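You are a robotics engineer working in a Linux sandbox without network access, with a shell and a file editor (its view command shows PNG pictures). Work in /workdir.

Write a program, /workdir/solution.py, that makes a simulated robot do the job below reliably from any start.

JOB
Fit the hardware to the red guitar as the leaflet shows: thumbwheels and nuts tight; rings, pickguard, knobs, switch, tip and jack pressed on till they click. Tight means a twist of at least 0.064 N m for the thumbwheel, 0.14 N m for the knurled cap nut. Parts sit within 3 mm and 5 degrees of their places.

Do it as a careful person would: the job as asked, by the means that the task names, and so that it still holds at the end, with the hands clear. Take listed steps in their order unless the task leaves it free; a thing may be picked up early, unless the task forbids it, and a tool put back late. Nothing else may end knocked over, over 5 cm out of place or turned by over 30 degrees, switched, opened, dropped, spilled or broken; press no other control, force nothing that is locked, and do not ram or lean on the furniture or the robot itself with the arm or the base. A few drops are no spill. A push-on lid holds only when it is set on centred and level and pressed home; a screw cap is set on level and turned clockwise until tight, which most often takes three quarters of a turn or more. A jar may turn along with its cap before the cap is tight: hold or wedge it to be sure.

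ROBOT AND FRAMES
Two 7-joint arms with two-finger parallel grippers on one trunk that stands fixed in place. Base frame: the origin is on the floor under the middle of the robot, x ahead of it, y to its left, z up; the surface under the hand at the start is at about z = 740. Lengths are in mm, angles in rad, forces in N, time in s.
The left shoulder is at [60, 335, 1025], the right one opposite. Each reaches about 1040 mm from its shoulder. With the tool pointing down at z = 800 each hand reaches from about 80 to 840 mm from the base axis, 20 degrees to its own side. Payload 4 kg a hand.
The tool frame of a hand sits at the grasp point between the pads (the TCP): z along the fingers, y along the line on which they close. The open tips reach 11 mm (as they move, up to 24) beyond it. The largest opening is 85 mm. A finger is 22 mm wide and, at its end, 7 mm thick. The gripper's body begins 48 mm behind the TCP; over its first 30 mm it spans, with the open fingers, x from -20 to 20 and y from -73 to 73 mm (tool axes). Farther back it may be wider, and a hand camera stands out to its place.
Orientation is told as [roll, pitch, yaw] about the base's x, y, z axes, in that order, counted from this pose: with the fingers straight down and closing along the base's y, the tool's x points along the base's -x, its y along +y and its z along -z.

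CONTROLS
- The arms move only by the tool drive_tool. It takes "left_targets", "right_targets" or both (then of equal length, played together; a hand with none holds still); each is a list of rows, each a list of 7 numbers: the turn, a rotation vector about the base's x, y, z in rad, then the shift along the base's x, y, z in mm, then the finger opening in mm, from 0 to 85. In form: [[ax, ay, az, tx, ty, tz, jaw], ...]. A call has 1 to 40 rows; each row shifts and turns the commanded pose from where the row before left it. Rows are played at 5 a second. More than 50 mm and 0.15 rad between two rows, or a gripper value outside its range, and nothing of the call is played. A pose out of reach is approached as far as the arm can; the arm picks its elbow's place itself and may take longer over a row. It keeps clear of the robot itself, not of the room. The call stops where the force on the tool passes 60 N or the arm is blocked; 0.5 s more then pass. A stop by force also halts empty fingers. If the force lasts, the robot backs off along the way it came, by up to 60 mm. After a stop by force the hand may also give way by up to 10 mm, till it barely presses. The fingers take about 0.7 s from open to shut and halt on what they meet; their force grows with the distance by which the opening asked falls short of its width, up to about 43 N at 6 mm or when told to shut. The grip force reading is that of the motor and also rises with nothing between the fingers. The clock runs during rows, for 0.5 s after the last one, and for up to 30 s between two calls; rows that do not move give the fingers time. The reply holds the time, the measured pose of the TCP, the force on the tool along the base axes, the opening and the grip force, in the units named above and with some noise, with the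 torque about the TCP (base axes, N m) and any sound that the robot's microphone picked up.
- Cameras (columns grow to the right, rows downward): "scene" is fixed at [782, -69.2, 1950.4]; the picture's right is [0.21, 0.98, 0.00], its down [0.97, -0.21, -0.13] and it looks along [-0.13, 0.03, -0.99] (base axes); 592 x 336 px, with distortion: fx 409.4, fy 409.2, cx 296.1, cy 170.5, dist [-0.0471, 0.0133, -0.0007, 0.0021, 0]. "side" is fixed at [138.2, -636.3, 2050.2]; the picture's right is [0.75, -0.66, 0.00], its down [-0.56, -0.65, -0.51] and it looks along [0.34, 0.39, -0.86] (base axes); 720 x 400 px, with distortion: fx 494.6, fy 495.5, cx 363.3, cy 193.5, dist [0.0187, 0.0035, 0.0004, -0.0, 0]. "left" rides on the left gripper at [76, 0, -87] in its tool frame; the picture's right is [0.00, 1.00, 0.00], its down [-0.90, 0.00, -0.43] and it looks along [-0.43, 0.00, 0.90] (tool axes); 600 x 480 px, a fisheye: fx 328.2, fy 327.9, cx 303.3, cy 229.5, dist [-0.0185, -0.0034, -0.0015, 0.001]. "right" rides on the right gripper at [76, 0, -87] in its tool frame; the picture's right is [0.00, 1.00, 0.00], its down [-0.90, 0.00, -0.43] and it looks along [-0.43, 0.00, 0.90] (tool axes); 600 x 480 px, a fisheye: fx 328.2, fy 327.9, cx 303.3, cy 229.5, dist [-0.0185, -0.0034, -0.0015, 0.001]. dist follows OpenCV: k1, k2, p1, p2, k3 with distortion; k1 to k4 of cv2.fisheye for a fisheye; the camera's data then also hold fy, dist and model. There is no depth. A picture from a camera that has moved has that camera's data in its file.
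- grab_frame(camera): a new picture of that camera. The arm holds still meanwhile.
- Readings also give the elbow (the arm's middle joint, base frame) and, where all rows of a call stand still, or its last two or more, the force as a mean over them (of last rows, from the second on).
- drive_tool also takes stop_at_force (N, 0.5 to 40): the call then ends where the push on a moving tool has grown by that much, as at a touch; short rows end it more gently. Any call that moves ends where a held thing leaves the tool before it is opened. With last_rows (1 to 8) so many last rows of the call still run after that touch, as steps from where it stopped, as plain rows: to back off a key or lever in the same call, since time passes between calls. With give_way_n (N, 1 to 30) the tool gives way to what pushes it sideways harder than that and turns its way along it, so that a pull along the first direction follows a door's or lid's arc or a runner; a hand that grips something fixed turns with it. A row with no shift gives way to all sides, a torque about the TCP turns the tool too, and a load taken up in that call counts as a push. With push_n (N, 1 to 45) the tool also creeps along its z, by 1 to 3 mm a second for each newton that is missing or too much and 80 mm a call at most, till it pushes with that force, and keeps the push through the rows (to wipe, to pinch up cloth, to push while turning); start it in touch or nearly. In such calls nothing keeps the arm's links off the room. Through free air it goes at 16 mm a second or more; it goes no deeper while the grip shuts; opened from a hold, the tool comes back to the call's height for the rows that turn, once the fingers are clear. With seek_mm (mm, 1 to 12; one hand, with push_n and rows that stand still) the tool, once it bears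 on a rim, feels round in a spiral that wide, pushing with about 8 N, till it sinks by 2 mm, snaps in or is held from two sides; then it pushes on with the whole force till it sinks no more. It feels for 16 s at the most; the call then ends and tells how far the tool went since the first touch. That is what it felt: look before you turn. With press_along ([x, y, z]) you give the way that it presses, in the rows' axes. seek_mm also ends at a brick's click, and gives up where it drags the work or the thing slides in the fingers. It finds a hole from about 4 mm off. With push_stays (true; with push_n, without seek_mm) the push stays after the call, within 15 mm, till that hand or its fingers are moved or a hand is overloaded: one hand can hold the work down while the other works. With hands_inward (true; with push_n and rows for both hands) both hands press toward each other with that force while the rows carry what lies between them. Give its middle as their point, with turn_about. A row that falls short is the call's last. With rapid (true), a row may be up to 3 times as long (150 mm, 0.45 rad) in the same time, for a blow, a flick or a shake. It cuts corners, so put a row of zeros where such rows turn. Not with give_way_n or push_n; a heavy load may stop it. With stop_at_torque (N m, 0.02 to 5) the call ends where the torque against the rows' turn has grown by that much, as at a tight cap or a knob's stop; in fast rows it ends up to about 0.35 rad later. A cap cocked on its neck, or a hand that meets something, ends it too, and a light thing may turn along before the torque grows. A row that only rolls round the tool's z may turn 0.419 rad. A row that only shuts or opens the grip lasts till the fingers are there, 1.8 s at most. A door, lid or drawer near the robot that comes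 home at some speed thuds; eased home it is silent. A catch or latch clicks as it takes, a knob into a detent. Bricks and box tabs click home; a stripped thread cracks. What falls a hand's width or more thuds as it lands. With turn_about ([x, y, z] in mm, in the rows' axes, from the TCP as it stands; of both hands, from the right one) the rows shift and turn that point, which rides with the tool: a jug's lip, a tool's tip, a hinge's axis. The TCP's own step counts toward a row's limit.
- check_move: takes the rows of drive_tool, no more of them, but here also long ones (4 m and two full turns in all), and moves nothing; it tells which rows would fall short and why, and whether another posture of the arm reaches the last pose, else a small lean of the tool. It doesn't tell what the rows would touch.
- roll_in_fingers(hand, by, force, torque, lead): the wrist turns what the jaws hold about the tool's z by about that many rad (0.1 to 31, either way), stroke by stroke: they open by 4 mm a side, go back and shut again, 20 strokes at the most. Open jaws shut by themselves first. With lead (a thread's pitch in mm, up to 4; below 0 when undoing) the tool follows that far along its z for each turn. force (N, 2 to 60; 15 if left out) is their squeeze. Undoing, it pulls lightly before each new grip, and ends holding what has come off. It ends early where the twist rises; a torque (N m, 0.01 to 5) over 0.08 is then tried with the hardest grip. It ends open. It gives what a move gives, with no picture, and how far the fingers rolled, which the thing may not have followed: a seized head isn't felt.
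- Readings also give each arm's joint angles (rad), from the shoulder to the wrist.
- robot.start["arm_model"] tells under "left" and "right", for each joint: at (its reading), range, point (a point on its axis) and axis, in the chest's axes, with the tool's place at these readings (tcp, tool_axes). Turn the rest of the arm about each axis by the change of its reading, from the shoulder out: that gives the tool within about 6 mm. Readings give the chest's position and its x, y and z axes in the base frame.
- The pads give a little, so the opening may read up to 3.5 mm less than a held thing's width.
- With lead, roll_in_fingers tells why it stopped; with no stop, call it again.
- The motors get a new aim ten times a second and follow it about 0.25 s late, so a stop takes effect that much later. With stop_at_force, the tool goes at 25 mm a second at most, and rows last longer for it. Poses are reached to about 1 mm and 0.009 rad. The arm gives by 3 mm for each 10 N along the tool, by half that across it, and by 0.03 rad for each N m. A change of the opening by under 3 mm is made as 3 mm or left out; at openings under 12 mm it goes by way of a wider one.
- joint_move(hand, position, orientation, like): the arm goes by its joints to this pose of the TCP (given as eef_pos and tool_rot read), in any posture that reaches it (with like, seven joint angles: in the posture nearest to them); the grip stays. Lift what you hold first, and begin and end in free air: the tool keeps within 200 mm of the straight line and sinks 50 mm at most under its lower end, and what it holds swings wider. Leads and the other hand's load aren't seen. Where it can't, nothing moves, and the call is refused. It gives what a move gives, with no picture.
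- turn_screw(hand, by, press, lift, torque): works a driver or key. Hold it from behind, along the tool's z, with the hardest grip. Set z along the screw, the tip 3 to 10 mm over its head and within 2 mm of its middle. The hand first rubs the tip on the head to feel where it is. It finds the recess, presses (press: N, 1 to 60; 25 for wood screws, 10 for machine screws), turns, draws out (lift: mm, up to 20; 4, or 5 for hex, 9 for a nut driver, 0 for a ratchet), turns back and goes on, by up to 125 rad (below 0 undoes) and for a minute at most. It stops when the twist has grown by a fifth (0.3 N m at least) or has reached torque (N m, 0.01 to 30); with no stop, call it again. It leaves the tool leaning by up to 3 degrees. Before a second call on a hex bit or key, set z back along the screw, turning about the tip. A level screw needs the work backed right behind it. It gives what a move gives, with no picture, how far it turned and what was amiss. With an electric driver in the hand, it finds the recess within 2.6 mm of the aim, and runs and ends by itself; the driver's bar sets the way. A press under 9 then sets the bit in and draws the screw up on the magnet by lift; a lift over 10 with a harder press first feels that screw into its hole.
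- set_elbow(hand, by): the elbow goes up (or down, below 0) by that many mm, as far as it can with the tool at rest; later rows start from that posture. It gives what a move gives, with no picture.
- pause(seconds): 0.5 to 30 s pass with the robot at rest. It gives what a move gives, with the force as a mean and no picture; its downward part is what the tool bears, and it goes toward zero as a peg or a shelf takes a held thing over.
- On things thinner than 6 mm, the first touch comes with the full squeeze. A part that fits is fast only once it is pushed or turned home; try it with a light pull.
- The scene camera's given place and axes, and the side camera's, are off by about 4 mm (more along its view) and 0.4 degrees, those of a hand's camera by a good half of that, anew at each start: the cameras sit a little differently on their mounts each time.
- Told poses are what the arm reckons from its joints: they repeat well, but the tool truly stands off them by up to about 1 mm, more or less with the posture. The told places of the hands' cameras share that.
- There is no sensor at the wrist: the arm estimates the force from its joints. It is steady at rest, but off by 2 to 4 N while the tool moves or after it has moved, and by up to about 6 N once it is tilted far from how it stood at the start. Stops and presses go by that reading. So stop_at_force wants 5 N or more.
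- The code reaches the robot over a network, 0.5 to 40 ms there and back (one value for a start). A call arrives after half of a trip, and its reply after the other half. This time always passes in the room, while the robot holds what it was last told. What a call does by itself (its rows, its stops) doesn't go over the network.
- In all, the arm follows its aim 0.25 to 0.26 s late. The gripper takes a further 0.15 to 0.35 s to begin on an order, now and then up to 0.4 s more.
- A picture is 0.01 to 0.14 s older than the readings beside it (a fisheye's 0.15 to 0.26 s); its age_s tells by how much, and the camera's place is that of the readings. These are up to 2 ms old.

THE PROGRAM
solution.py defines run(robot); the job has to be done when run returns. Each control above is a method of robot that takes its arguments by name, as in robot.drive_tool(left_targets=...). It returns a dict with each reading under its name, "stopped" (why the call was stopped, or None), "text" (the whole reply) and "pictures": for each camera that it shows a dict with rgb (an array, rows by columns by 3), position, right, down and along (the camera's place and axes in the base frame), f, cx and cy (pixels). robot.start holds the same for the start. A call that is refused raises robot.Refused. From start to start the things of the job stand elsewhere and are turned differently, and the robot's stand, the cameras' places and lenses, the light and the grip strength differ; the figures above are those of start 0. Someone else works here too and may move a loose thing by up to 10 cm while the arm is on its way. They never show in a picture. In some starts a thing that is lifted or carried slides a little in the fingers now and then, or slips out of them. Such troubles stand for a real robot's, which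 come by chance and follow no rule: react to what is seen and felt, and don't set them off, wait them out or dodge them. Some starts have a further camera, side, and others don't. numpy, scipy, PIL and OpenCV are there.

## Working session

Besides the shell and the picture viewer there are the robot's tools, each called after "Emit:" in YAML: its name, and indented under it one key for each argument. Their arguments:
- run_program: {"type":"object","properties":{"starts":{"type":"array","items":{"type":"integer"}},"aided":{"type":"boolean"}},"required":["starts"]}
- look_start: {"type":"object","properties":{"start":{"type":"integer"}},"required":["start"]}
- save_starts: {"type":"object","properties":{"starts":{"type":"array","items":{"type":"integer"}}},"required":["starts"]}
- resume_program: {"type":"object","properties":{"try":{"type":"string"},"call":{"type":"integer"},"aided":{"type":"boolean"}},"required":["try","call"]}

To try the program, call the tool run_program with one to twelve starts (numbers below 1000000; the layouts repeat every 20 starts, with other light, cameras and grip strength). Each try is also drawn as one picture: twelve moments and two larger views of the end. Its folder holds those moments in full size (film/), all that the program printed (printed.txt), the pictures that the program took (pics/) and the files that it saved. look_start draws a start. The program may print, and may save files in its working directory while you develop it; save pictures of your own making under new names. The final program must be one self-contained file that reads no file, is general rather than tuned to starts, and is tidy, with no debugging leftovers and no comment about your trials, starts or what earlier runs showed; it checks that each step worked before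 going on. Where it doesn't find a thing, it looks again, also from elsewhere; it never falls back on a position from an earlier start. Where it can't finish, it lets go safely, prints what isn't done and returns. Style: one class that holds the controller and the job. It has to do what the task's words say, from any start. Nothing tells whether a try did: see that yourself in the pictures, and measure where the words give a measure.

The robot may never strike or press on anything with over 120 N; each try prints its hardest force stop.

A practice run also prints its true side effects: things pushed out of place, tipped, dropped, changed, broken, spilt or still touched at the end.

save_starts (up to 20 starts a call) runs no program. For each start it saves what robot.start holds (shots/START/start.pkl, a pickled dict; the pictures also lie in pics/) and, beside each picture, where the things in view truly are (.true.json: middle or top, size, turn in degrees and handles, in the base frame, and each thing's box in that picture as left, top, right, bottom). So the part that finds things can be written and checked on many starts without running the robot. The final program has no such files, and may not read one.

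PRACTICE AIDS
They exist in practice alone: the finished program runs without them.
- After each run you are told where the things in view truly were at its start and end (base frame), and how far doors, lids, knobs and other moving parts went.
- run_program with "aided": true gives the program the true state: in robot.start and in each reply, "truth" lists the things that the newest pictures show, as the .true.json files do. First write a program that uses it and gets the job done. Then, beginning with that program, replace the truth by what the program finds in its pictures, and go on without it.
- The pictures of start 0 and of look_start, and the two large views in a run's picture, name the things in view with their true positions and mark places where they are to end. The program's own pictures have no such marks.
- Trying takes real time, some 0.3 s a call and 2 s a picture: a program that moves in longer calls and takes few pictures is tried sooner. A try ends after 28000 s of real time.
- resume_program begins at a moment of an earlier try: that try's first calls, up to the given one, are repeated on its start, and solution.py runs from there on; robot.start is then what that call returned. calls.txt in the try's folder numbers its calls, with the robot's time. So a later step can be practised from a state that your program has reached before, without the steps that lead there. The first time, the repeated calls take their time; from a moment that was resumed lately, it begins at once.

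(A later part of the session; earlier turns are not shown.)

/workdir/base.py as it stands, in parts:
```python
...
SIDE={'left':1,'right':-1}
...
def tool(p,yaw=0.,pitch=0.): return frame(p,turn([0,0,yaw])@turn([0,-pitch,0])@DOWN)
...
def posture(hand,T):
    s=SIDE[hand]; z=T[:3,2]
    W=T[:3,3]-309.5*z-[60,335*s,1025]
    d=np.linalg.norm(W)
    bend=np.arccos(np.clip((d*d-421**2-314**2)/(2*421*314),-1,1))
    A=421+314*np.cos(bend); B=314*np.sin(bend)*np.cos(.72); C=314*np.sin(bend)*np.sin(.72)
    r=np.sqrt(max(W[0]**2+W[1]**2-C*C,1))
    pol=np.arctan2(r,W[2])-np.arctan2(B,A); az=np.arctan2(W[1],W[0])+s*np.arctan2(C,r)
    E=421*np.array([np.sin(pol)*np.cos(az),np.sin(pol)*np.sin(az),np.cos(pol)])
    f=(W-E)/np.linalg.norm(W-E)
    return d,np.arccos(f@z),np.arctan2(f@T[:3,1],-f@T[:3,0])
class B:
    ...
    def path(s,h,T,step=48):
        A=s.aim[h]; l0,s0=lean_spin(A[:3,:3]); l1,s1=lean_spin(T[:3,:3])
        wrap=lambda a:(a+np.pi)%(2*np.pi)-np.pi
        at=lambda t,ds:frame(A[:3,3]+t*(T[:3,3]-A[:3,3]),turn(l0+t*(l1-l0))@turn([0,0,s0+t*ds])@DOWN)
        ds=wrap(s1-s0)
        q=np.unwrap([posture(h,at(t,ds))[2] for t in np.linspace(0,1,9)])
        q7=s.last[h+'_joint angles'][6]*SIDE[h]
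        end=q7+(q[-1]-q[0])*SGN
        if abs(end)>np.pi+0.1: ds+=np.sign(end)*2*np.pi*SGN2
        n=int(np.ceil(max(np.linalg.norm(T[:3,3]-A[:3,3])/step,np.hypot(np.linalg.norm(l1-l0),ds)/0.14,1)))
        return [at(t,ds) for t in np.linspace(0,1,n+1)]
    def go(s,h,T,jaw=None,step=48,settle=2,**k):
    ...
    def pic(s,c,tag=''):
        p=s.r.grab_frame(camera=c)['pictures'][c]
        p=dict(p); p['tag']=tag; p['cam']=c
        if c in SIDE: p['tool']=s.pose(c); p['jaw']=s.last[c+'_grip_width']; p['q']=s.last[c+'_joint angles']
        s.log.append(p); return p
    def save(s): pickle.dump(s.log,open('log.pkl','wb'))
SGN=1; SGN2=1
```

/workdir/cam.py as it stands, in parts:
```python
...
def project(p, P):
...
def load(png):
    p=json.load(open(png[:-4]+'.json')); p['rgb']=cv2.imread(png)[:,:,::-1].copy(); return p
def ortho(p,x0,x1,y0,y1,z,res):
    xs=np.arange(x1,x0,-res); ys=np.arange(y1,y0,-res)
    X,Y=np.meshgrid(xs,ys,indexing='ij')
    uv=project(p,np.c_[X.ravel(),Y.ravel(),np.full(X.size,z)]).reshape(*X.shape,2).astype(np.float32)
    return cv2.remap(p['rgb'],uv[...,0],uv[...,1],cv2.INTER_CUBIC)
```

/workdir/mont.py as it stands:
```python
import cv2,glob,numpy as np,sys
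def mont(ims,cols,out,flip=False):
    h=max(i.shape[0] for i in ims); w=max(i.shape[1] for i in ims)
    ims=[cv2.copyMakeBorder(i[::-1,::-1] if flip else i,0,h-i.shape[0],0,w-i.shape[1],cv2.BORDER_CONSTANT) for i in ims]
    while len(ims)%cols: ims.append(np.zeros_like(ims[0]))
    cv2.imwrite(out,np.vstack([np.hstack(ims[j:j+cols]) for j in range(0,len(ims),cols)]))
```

```bash
cd /workdir; python3 - <<'EOF'
import re
s=open('base.py').read()
s=s.replace("return d,np.arccos(f@z),np.arctan2(f@T[:3,1],-f@T[:3,0])","return d,np.arccos(f@z),(-s*np.arctan2(f@T[:3,1],-f@T[:3,0]))%(2*np.pi)")
s=s.replace("""        q7=s.last[h+'_joint angles'][6]*SIDE[h]
        end=q7+(q[-1]-q[0])*SGN
        if abs(end)>np.pi+0.1: ds+=np.sign(end)*2*np.pi*SGN2
""","""        end=np.pi-s.last[h+'_joint angles'][6]+q[-1]-q[0]
        if abs(end-np.pi)>np.pi+0.15: ds+=np.sign(np.pi-end)*2*np.pi*SIDE[h]
""").replace("SGN=1; SGN2=1\n","")
open('base.py','w').write(s)
EOF
python3 -c "
from cam import *
import json,glob
for i in (13,):
    th={}
    for f in glob.glob(f'shots/{i}/pics/*.true.json'):
        for t in json.load(open(f))['things']:
            th[(t['name'],tuple(t['centre']))]=t
    for k in sorted(th): print(k,th[k]['yaw'])
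p=load('shots/13/pics/000_scene.png')
im=ortho(p,250,850,-550,650,755,1.0)[:,:,::-1].copy()
for x in range(300,850,100): cv2.putText(im,str(x),(0,850-x),0,0.45,(0,0,255)); cv2.line(im,(0,850-x),(1200,850-x),(255,255,255))
for y in range(-500,650,100): cv2.putText(im,str(y),(650-y,12),0,0.45,(0,0,255)); cv2.line(im,(650-y,0),(650-y,600),(255,255,255))
cv2.imwrite('v/a.png',im)
"
```

```text
('control knob', (380.0, -449.0, 748.0)) 31.0
('control knob', (439.0, -285.0, 756.0)) -90.0
('control knob', (489.0, -227.0, 756.0)) -90.0
('control plate', (511.0, 318.0, 764.0)) 0.0
('covered pickup', (410.0, 488.0, 763.0)) -176.0
('knurled cap nut', (551.0, -296.0, 755.0)) -90.0
('painted guitar', (448.0, 55.0, 773.0)) -94.0
('pickguard', (724.0, 374.0, 746.0)) -155.0
('pickup ring', (454.0, 392.0, 752.0)) -90.0
('pickup ring', (527.0, 583.0, 744.0)) 106.0
('saddle bridge', (415.0, -223.0, 755.0)) -108.0
('slim pickup', (329.0, 348.0, 763.0)) 127.0
('tailpiece bar', (683.0, -281.0, 748.0)) -62.0
('thumbwheel', (320.0, -242.0, 752.0)) 129.0
('thumbwheel', (473.0, -450.0, 744.0)) 76.0
('twin-coil pickup', (360.0, 602.0, 755.0)) -92.0
```

View /workdir/v/a.png

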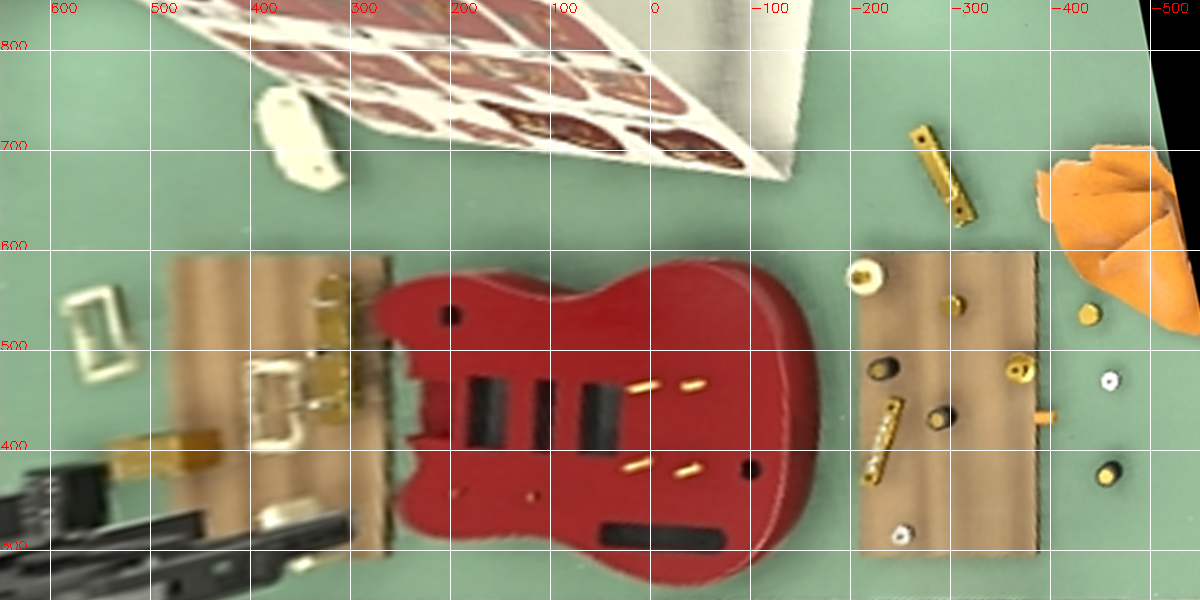

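```bash
cd /workdir; cat > t1.py <<'EOF'
def run(robot):
    b=B(robot)
    park={'left':tool([330,560,1000],0.3),'right':tool([330,-560,1000],-0.3)}
    for h in SIDE: b.go(h,park[h])
    for h,parts in (('right',{'switch':(575,-215),'jack':(485,-365),'tip':(435,-392),'nut':(540,-436),'wheel':(473,-450),'knob':(380,-449),'bridge':(415,-223),'tail':(683,-281)}),
                    ('left',{'plate':(511,318),'covered':(410,488),'guard':(724,374),'ring':(527,583),'slim':(329,348),'twin':(360,602)})):
        s=SIDE[h]
        b.go(h,tool([448,55,900],0))
        for yaw in (0,1.2,2.4,3.6,4.8):
            b.go(h,tool([448,55,880],s*yaw)); b.pic(h,'spin')
        for p,yaw,pit in [((448,-30,850),3.14,0),((500,190,850),1.57,0),((400,130,840),0.3,0),((380,-40,840),0.3,0),((440,-60,845),0.3,0),((470,0,860),0.3,.5),((448,55,870),1.5,.5),((448,55,870),1.5,-.3)]:
            b.go(h,tool(p,s*yaw,pit)); b.pic(h,'guitar')
        b.go(h,tool([450,55+s*430,900],s*0.5))
        for w in (85,70,55,40,28,16,0):
            b.go(h,b.aim[h],w,settle=5); b.pic(h,'jaw')
        b.go(h,b.aim[h],85,settle=5)
        for i,(n,(x,y)) in enumerate(parts.items()):
            far=x>650
            V=[(0.5,0,25),(2.07,0,30),(3.64,0,30),(0.5,.75,25)]
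            if far: V=[(0.4,0,25),(2.0,0,30),(3.3,0,30),(0.4,.75,25)]
            for yaw,pit,d in V:
                yaw*=s
                z=815 if n not in('tip','nut','wheel','knob','tail','ring','guard') else 795
                if pit: z=830
                T=tool([x+d*np.cos(yaw),y+d*np.sin(yaw),z],yaw,pit)
                if n in ('switch','bridge','plate','slim') and pit: T[2,3]=850
                A=b.aim[h].copy(); A[2,3]=860; b.go(h,A,settle=0)
                A=T.copy(); A[2,3]=860; b.go(h,A,settle=0)
                b.go(h,T); b.pic(h,n)
        A=b.aim[h].copy(); A[2,3]=900; b.go(h,A,settle=0)
        b.go(h,park[h])
    b.save()
EOF
cat base.py t1.py > solution.py
```

```text
(no output)
```

Emit:
run_program:
  starts: [13]

```text
start 13: the program ran to its end; ended at 482 s after 321 calls; force stops 0; side effects: none; picture: runs/006_start13/film.png
truly, at the start (base frame, mm): painted guitar middle [448.0, 55.0, 773.0], turned -94.0 degrees; covered pickup middle [410.0, 488.0, 763.0], turned -176.0 degrees; twin-coil pickup middle [360.0, 602.0, 755.0], turned -92.0 degrees; slim pickup middle [329.0, 348.0, 763.0], turned 127.0 degrees; control plate middle [511.0, 318.0, 764.0], turned 0.0 degrees; saddle bridge middle [415.0, -223.0, 755.0], turned -108.0 degrees; tailpiece bar middle [683.0, -281.0, 748.0], turned -62.0 degrees; pickup ring middle [527.0, 583.0, 744.0], turned 106.0 degrees; pickup ring middle [454.0, 392.0, 752.0], turned -90.0 degrees; control knob middle [439.0, -285.0, 756.0], turned -90.0 degrees; control knob middle [380.0, -449.0, 748.0], turned 31.0 degrees; control knob middle [489.0, -227.0, 756.0], turned -90.0 degrees; pickguard middle [724.0, 374.0, 746.0], turned -155.0 degrees; thumbwheel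 middle [473.0, -450.0, 744.0], turned 76.0 degrees; knurled cap nut middle [551.0, -296.0, 755.0], turned -90.0 degrees; thumbwheel middle [320.0, -242.0, 752.0], turned 129.0 degrees
truly, at the end (base frame, mm): painted guitar middle [448.0, 55.0, 773.0], turned -94.0 degrees; covered pickup middle [410.0, 488.0, 763.0], turned -176.0 degrees; twin-coil pickup middle [360.0, 602.0, 755.0], turned -92.0 degrees; slim pickup middle [329.0, 348.0, 763.0], turned 127.0 degrees; control plate middle [511.0, 318.0, 764.0], turned 0.0 degrees; saddle bridge middle [415.0, -223.0, 755.0], turned -108.0 degrees; tailpiece bar middle [683.0, -281.0, 748.0], turned -62.0 degrees; pickup ring middle [527.0, 583.0, 744.0], turned 106.0 degrees; pickup ring middle [454.0, 392.0, 752.0], turned -90.0 degrees; control knob middle [439.0, -285.0, 756.0], turned -90.0 degrees; control knob middle [380.0, -449.0, 748.0], turned 31.0 degrees; control knob middle [489.0, -227.0, 756.0], turned -90.0 degrees; pickguard middle [724.0, 374.0, 746.0], turned -155.0 degrees; thumbwheel middle [473.0, -450.0, 744.0], turned 76.0 degrees; knurled cap nut middle [551.0, -296.0, 755.0], turned -90.0 degrees; thumbwheel middle [320.0, -242.0, 752.0], turned 129.0 degrees
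SHORT 3.047950130825637 chest axes: [[1.0, 0.0, 0.0], [0.0, 1.0, 0.0], [0.0, 0.0, 1.0]]
SHORT 3.4331991440669114 chest axes: [[1.0, 0.0, 0.0], [0.0, 1.0, 0.0], [0.0, 0.0, 1.0]]
SHORT 26.46520920188741 chest axes: [[1.0, 0.0, 0.0], [0.0, 1.0, 0.0], [0.0, 0.0, 1.0]]
SHORT 18.523937324201107 chest axes: [[1.0, 0.0, 0.0], [0.0, 1.0, 0.0], [0.0, 0.0, 1.0]]
SHORT 34.5329460880822 chest axes: [[1.0, 0.0, 0.0], [0.0, 1.0, 0.0], [0.0, 0.0, 1.0]]
SHORT 3.1717503054307814 chest axes: [[1.0, 0.0, 0.0], [0.0, 1.0, 0.0], [0.0, 0.0, 1.0]]
SHORT 3.047950130825661 chest axes: [[1.0, 0.0, 0.0], [0.0, 1.0, 0.0], [0.0, 0.0, 1.0]]
SHORT 3.2452440134008436 chest axes: [[1.0, 0.0, 0.0], [0.0, 1.0, 0.0], [0.0, 0.0, 1.0]]
SHORT 6.616772098189508 chest axes: [[1.0, 0.0, 0.0], [0.0, 1.0, 0.0], [0.0, 0.0, 1.0]]
SHORT 27.512967598810718 chest axes: [[1.0, 0.0, 0.0], [0.0, 1.0, 0.0], [0.0, 0.0, 1.0]]
SHORT 33.71679839504165 chest axes: [[1.0, 0.0, 0.0], [0.0, 1.0, 0.0], [0.0, 0.0, 1.0]]
SHORT 33.90556164008826 chest axes: [[1.0, 0.0, 0.0], [0.0, 1.0, 0.0], [0.0, 0.0, 1.0]]
```

```bash
cd /workdir; ls runs/006_start13; python3 -c "
from cam import *
from mont import *
L=pickle.load(open('runs/006_start13/log.pkl','rb'))
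C={'switch':(575,-215,755),'jack':(485,-365,755),'tip':(435,-392,745),'nut':(540,-436,747),'wheel':(473,-450,744),'knob':(380,-449,748),'bridge':(415,-223,755),'tail':(683,-281,748),'plate':(511,318,764),'covered':(410,488,763),'guard':(724,374,746),'ring':(527,583,744),'slim':(329,348,763),'twin':(360,602,755)}
def crop(p,c,half,n=300):
    o=np.array(p['position']); d=np.array(c)-o; D=np.linalg.norm(d); d/=D
    r=np.cross(d,[0,0,1]); r/=np.linalg.norm(r); dn=np.cross(d,r)
    a=np.linspace(-half,half,n); X,Y=np.meshgrid(a,a)
    uv=project(p,np.array(c)+X.reshape(-1,1)*r+Y.reshape(-1,1)*dn).reshape(n,n,2).astype(np.float32)
    return cv2.remap(p['rgb'],uv[...,0],uv[...,1],cv2.INTER_CUBIC)[:,:,::-1].copy()
ims=[crop(p,C[p['tag']],28,220) for p in L if p['tag'] in ('switch','jack','tip','nut','wheel','knob')]
mont(ims,8,'v/a.png')
ims=[crop(p,C[p['tag']],{'plate':90}.get(p['tag'],65),380) for p in L if p['tag'] in ('bridge','tail','plate','guard')]
mont(ims,4,'v/b.png')
"
```

```text
calls.txt
film
film.png
log.pkl
pics
printed.txt
solution.py
```

View /workdir/v/a.png

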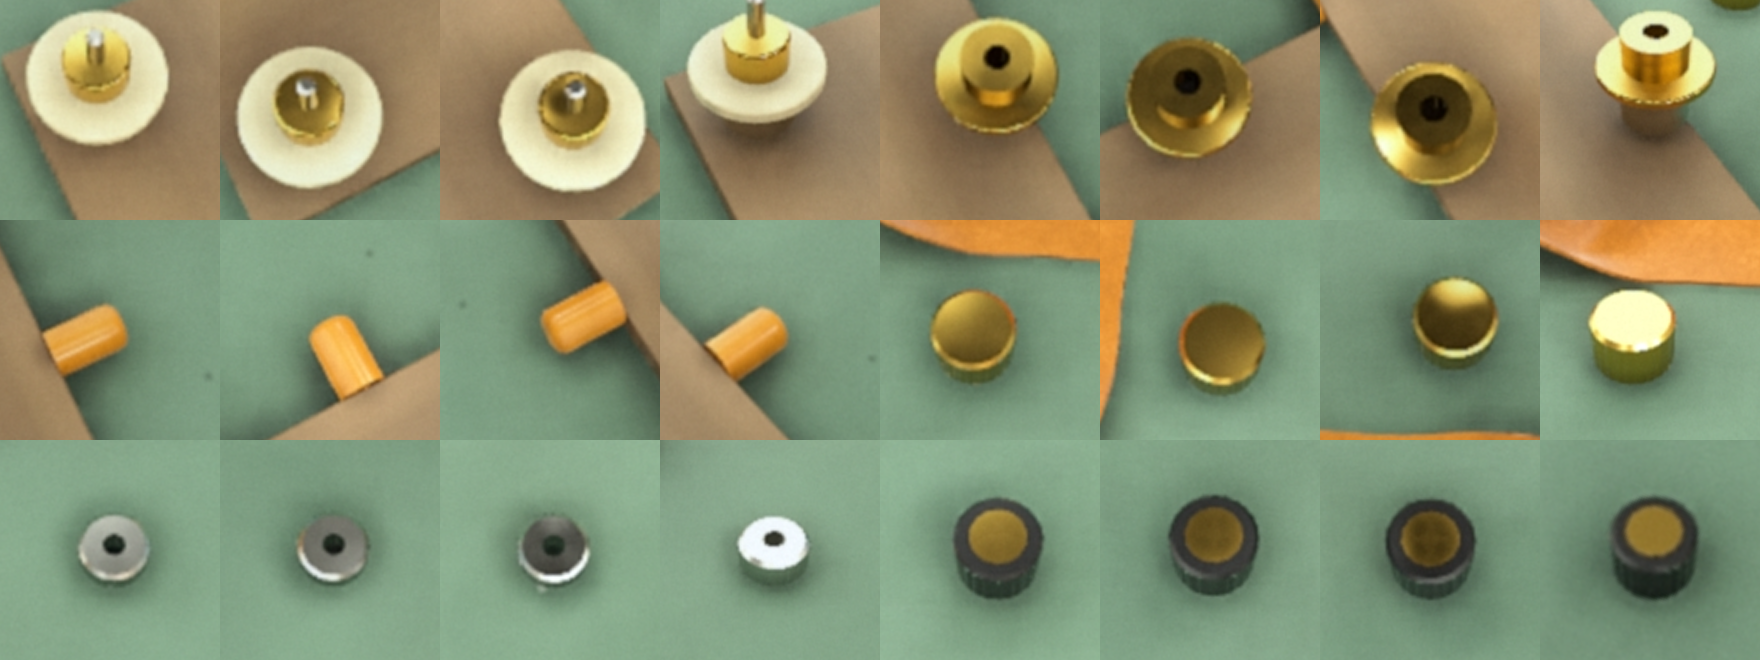

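View /workdir/v/b.png

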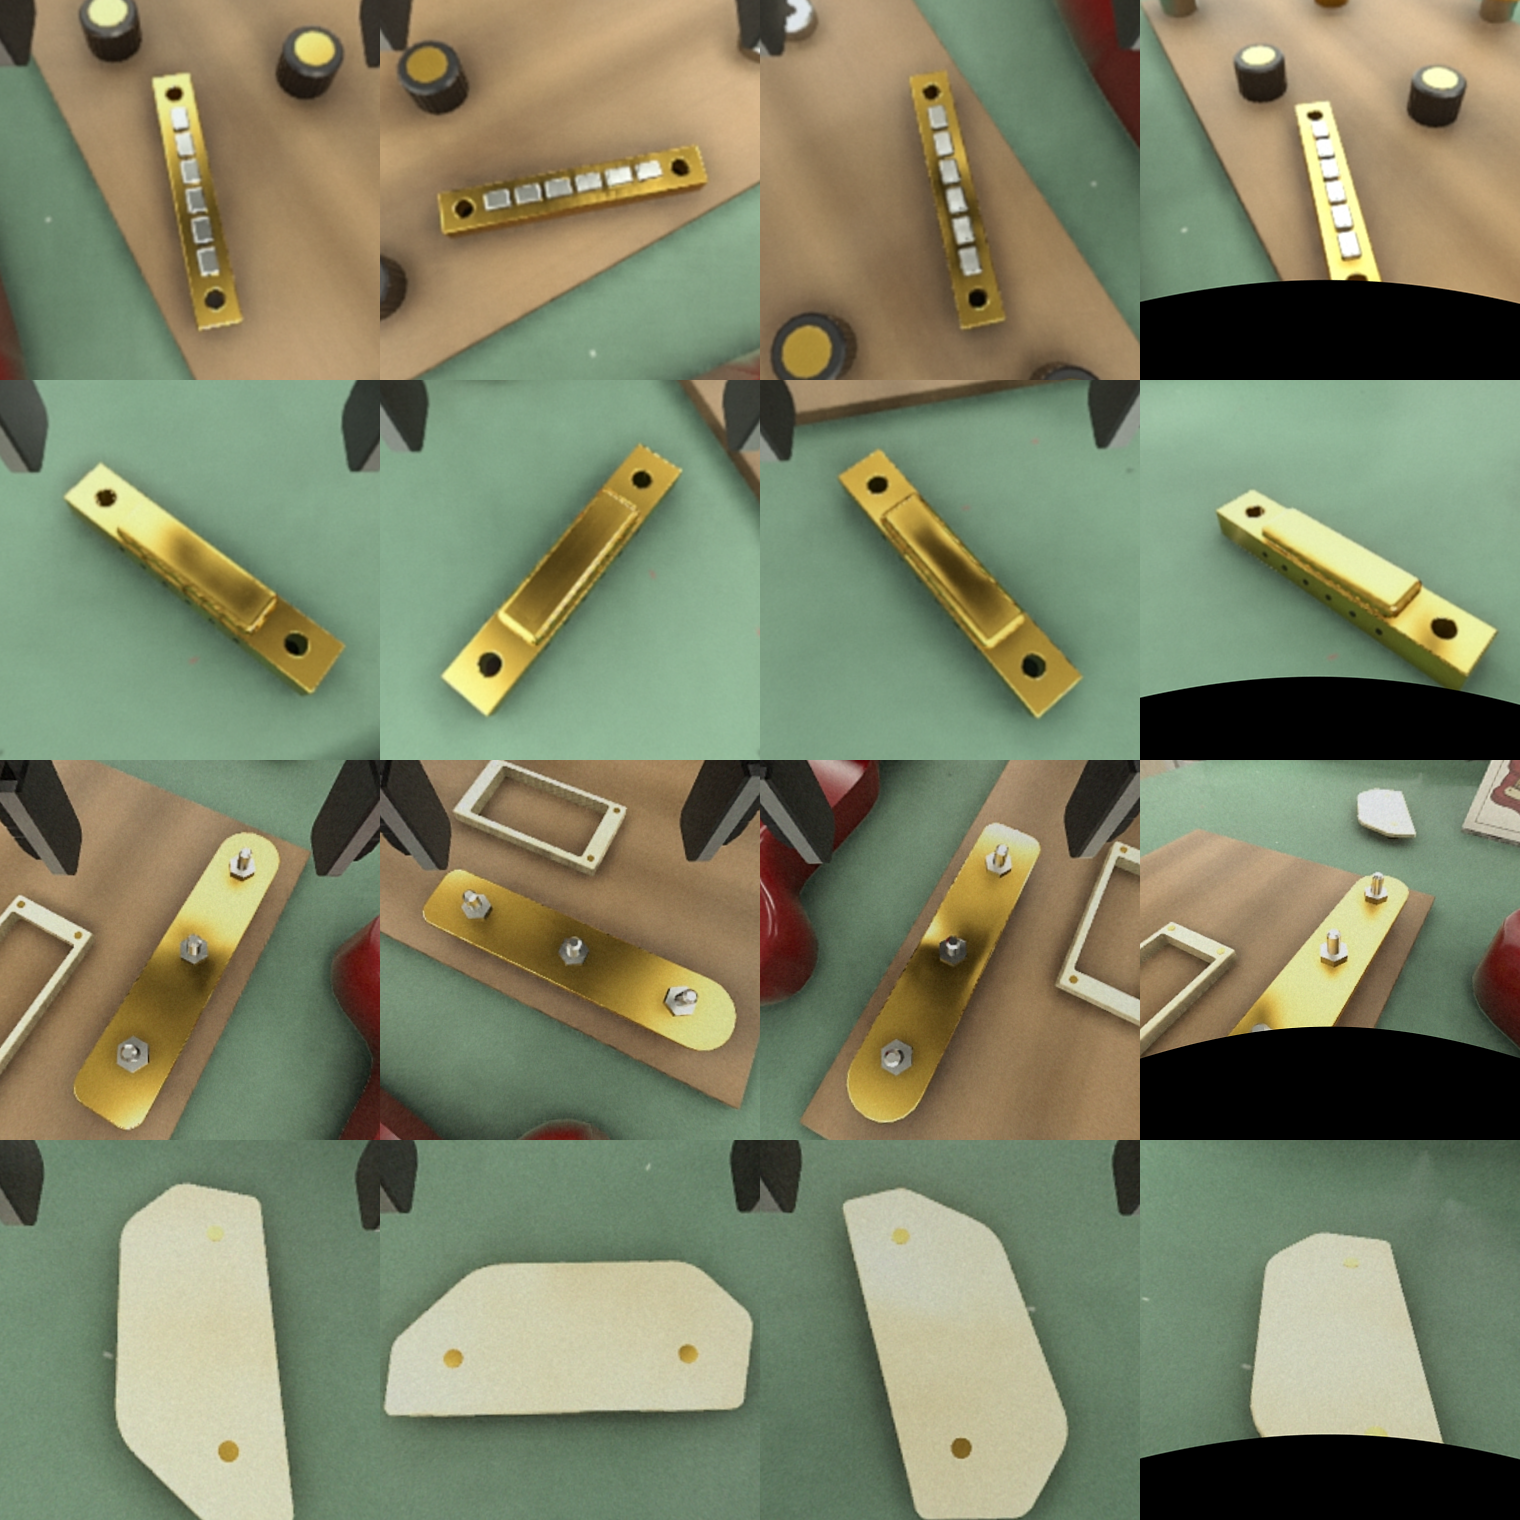

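```bash
cd /workdir; python3 -c "
from cam import *
from mont import *
L=pickle.load(open('runs/006_start13/log.pkl','rb'))
J=[p for p in L if p['tag']=='jaw']
print([p['jaw'] for p in J])
g=lambda a:(255*(a/255.)**0.6).astype(np.uint8)
ims=[cv2.resize(g(p['rgb'][230:,60:540,::-1]),None,fx=1.6,fy=1.6,interpolation=cv2.INTER_CUBIC) for p in [J[0],J[2],J[4],J[6],J[7],J[10]]]
mont(ims,2,'v/a.png')
for p in L[::8]:
    C=np.eye(4); C[:3,:3]=np.array([p['right'],p['down'],p['along']]).T; C[:3,3]=p['position']
    M=np.linalg.inv(p['tool'])@C
    print(p['cam'],M[:3,3].round(2),M[:3,2].round(4),M[:3,0].round(4))
"
```

```text
[85.1, 70.3, 55.2, 40.0, 28.0, 16.0, 0.0, 85.1, 70.3, 55.2, 40.3, 28.3, 16.5, 0.0]
right [ 76.64  -0.58 -87.73] [-0.4329  0.0021  0.9014] [ 0.0015  1.     -0.0016]
right [ 76.31  -0.47 -87.54] [-4.319e-01  9.000e-04  9.019e-01] [ 7.e-04  1.e+00 -8.e-04]
right [ 76.36  -0.88 -87.34] [-0.4315  0.0011  0.9021] [ 1.4e-03  1.0e+00 -5.0e-04]
right [ 76.24  -0.56 -87.28] [-0.4322  0.0014  0.9018] [ 1.0e-04  1.0e+00 -1.6e-03]
right [ 76.27  -0.61 -87.31] [-4.311e-01  1.000e-04  9.023e-01] [-0.e+00  1.e+00 -1.e-04]
right [ 76.27  -0.71 -87.5 ] [-0.4312  0.001   0.9023] [-2.0e-04  1.0e+00 -1.1e-03]
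right [ 76.46  -0.56 -87.2 ] [-0.431   0.0025  0.9023] [ 0.0011  1.0001 -0.0023]
left [ 75.48   0.17 -86.35] [-0.4292  0.0026  0.9032] [ 9.000e-04  9.999e-01 -2.400e-03]
left [ 75.56  -0.27 -86.45] [-0.4307 -0.0017  0.9026] [0.0012 1.0001 0.0025]
left [ 75.62  -0.3  -86.25] [-4.326e-01  4.000e-04  9.016e-01] [ 4.e-04  1.e+00 -3.e-04]
left [ 75.79  -0.69 -86.3 ] [-0.433   0.0014  0.9014] [ 1.5000e-03  1.0001e+00 -8.0000e-04]
left [ 75.61  -0.33 -86.27] [-4.322e-01  1.000e-04  9.017e-01] [3.e-04 1.e+00 1.e-04]
```

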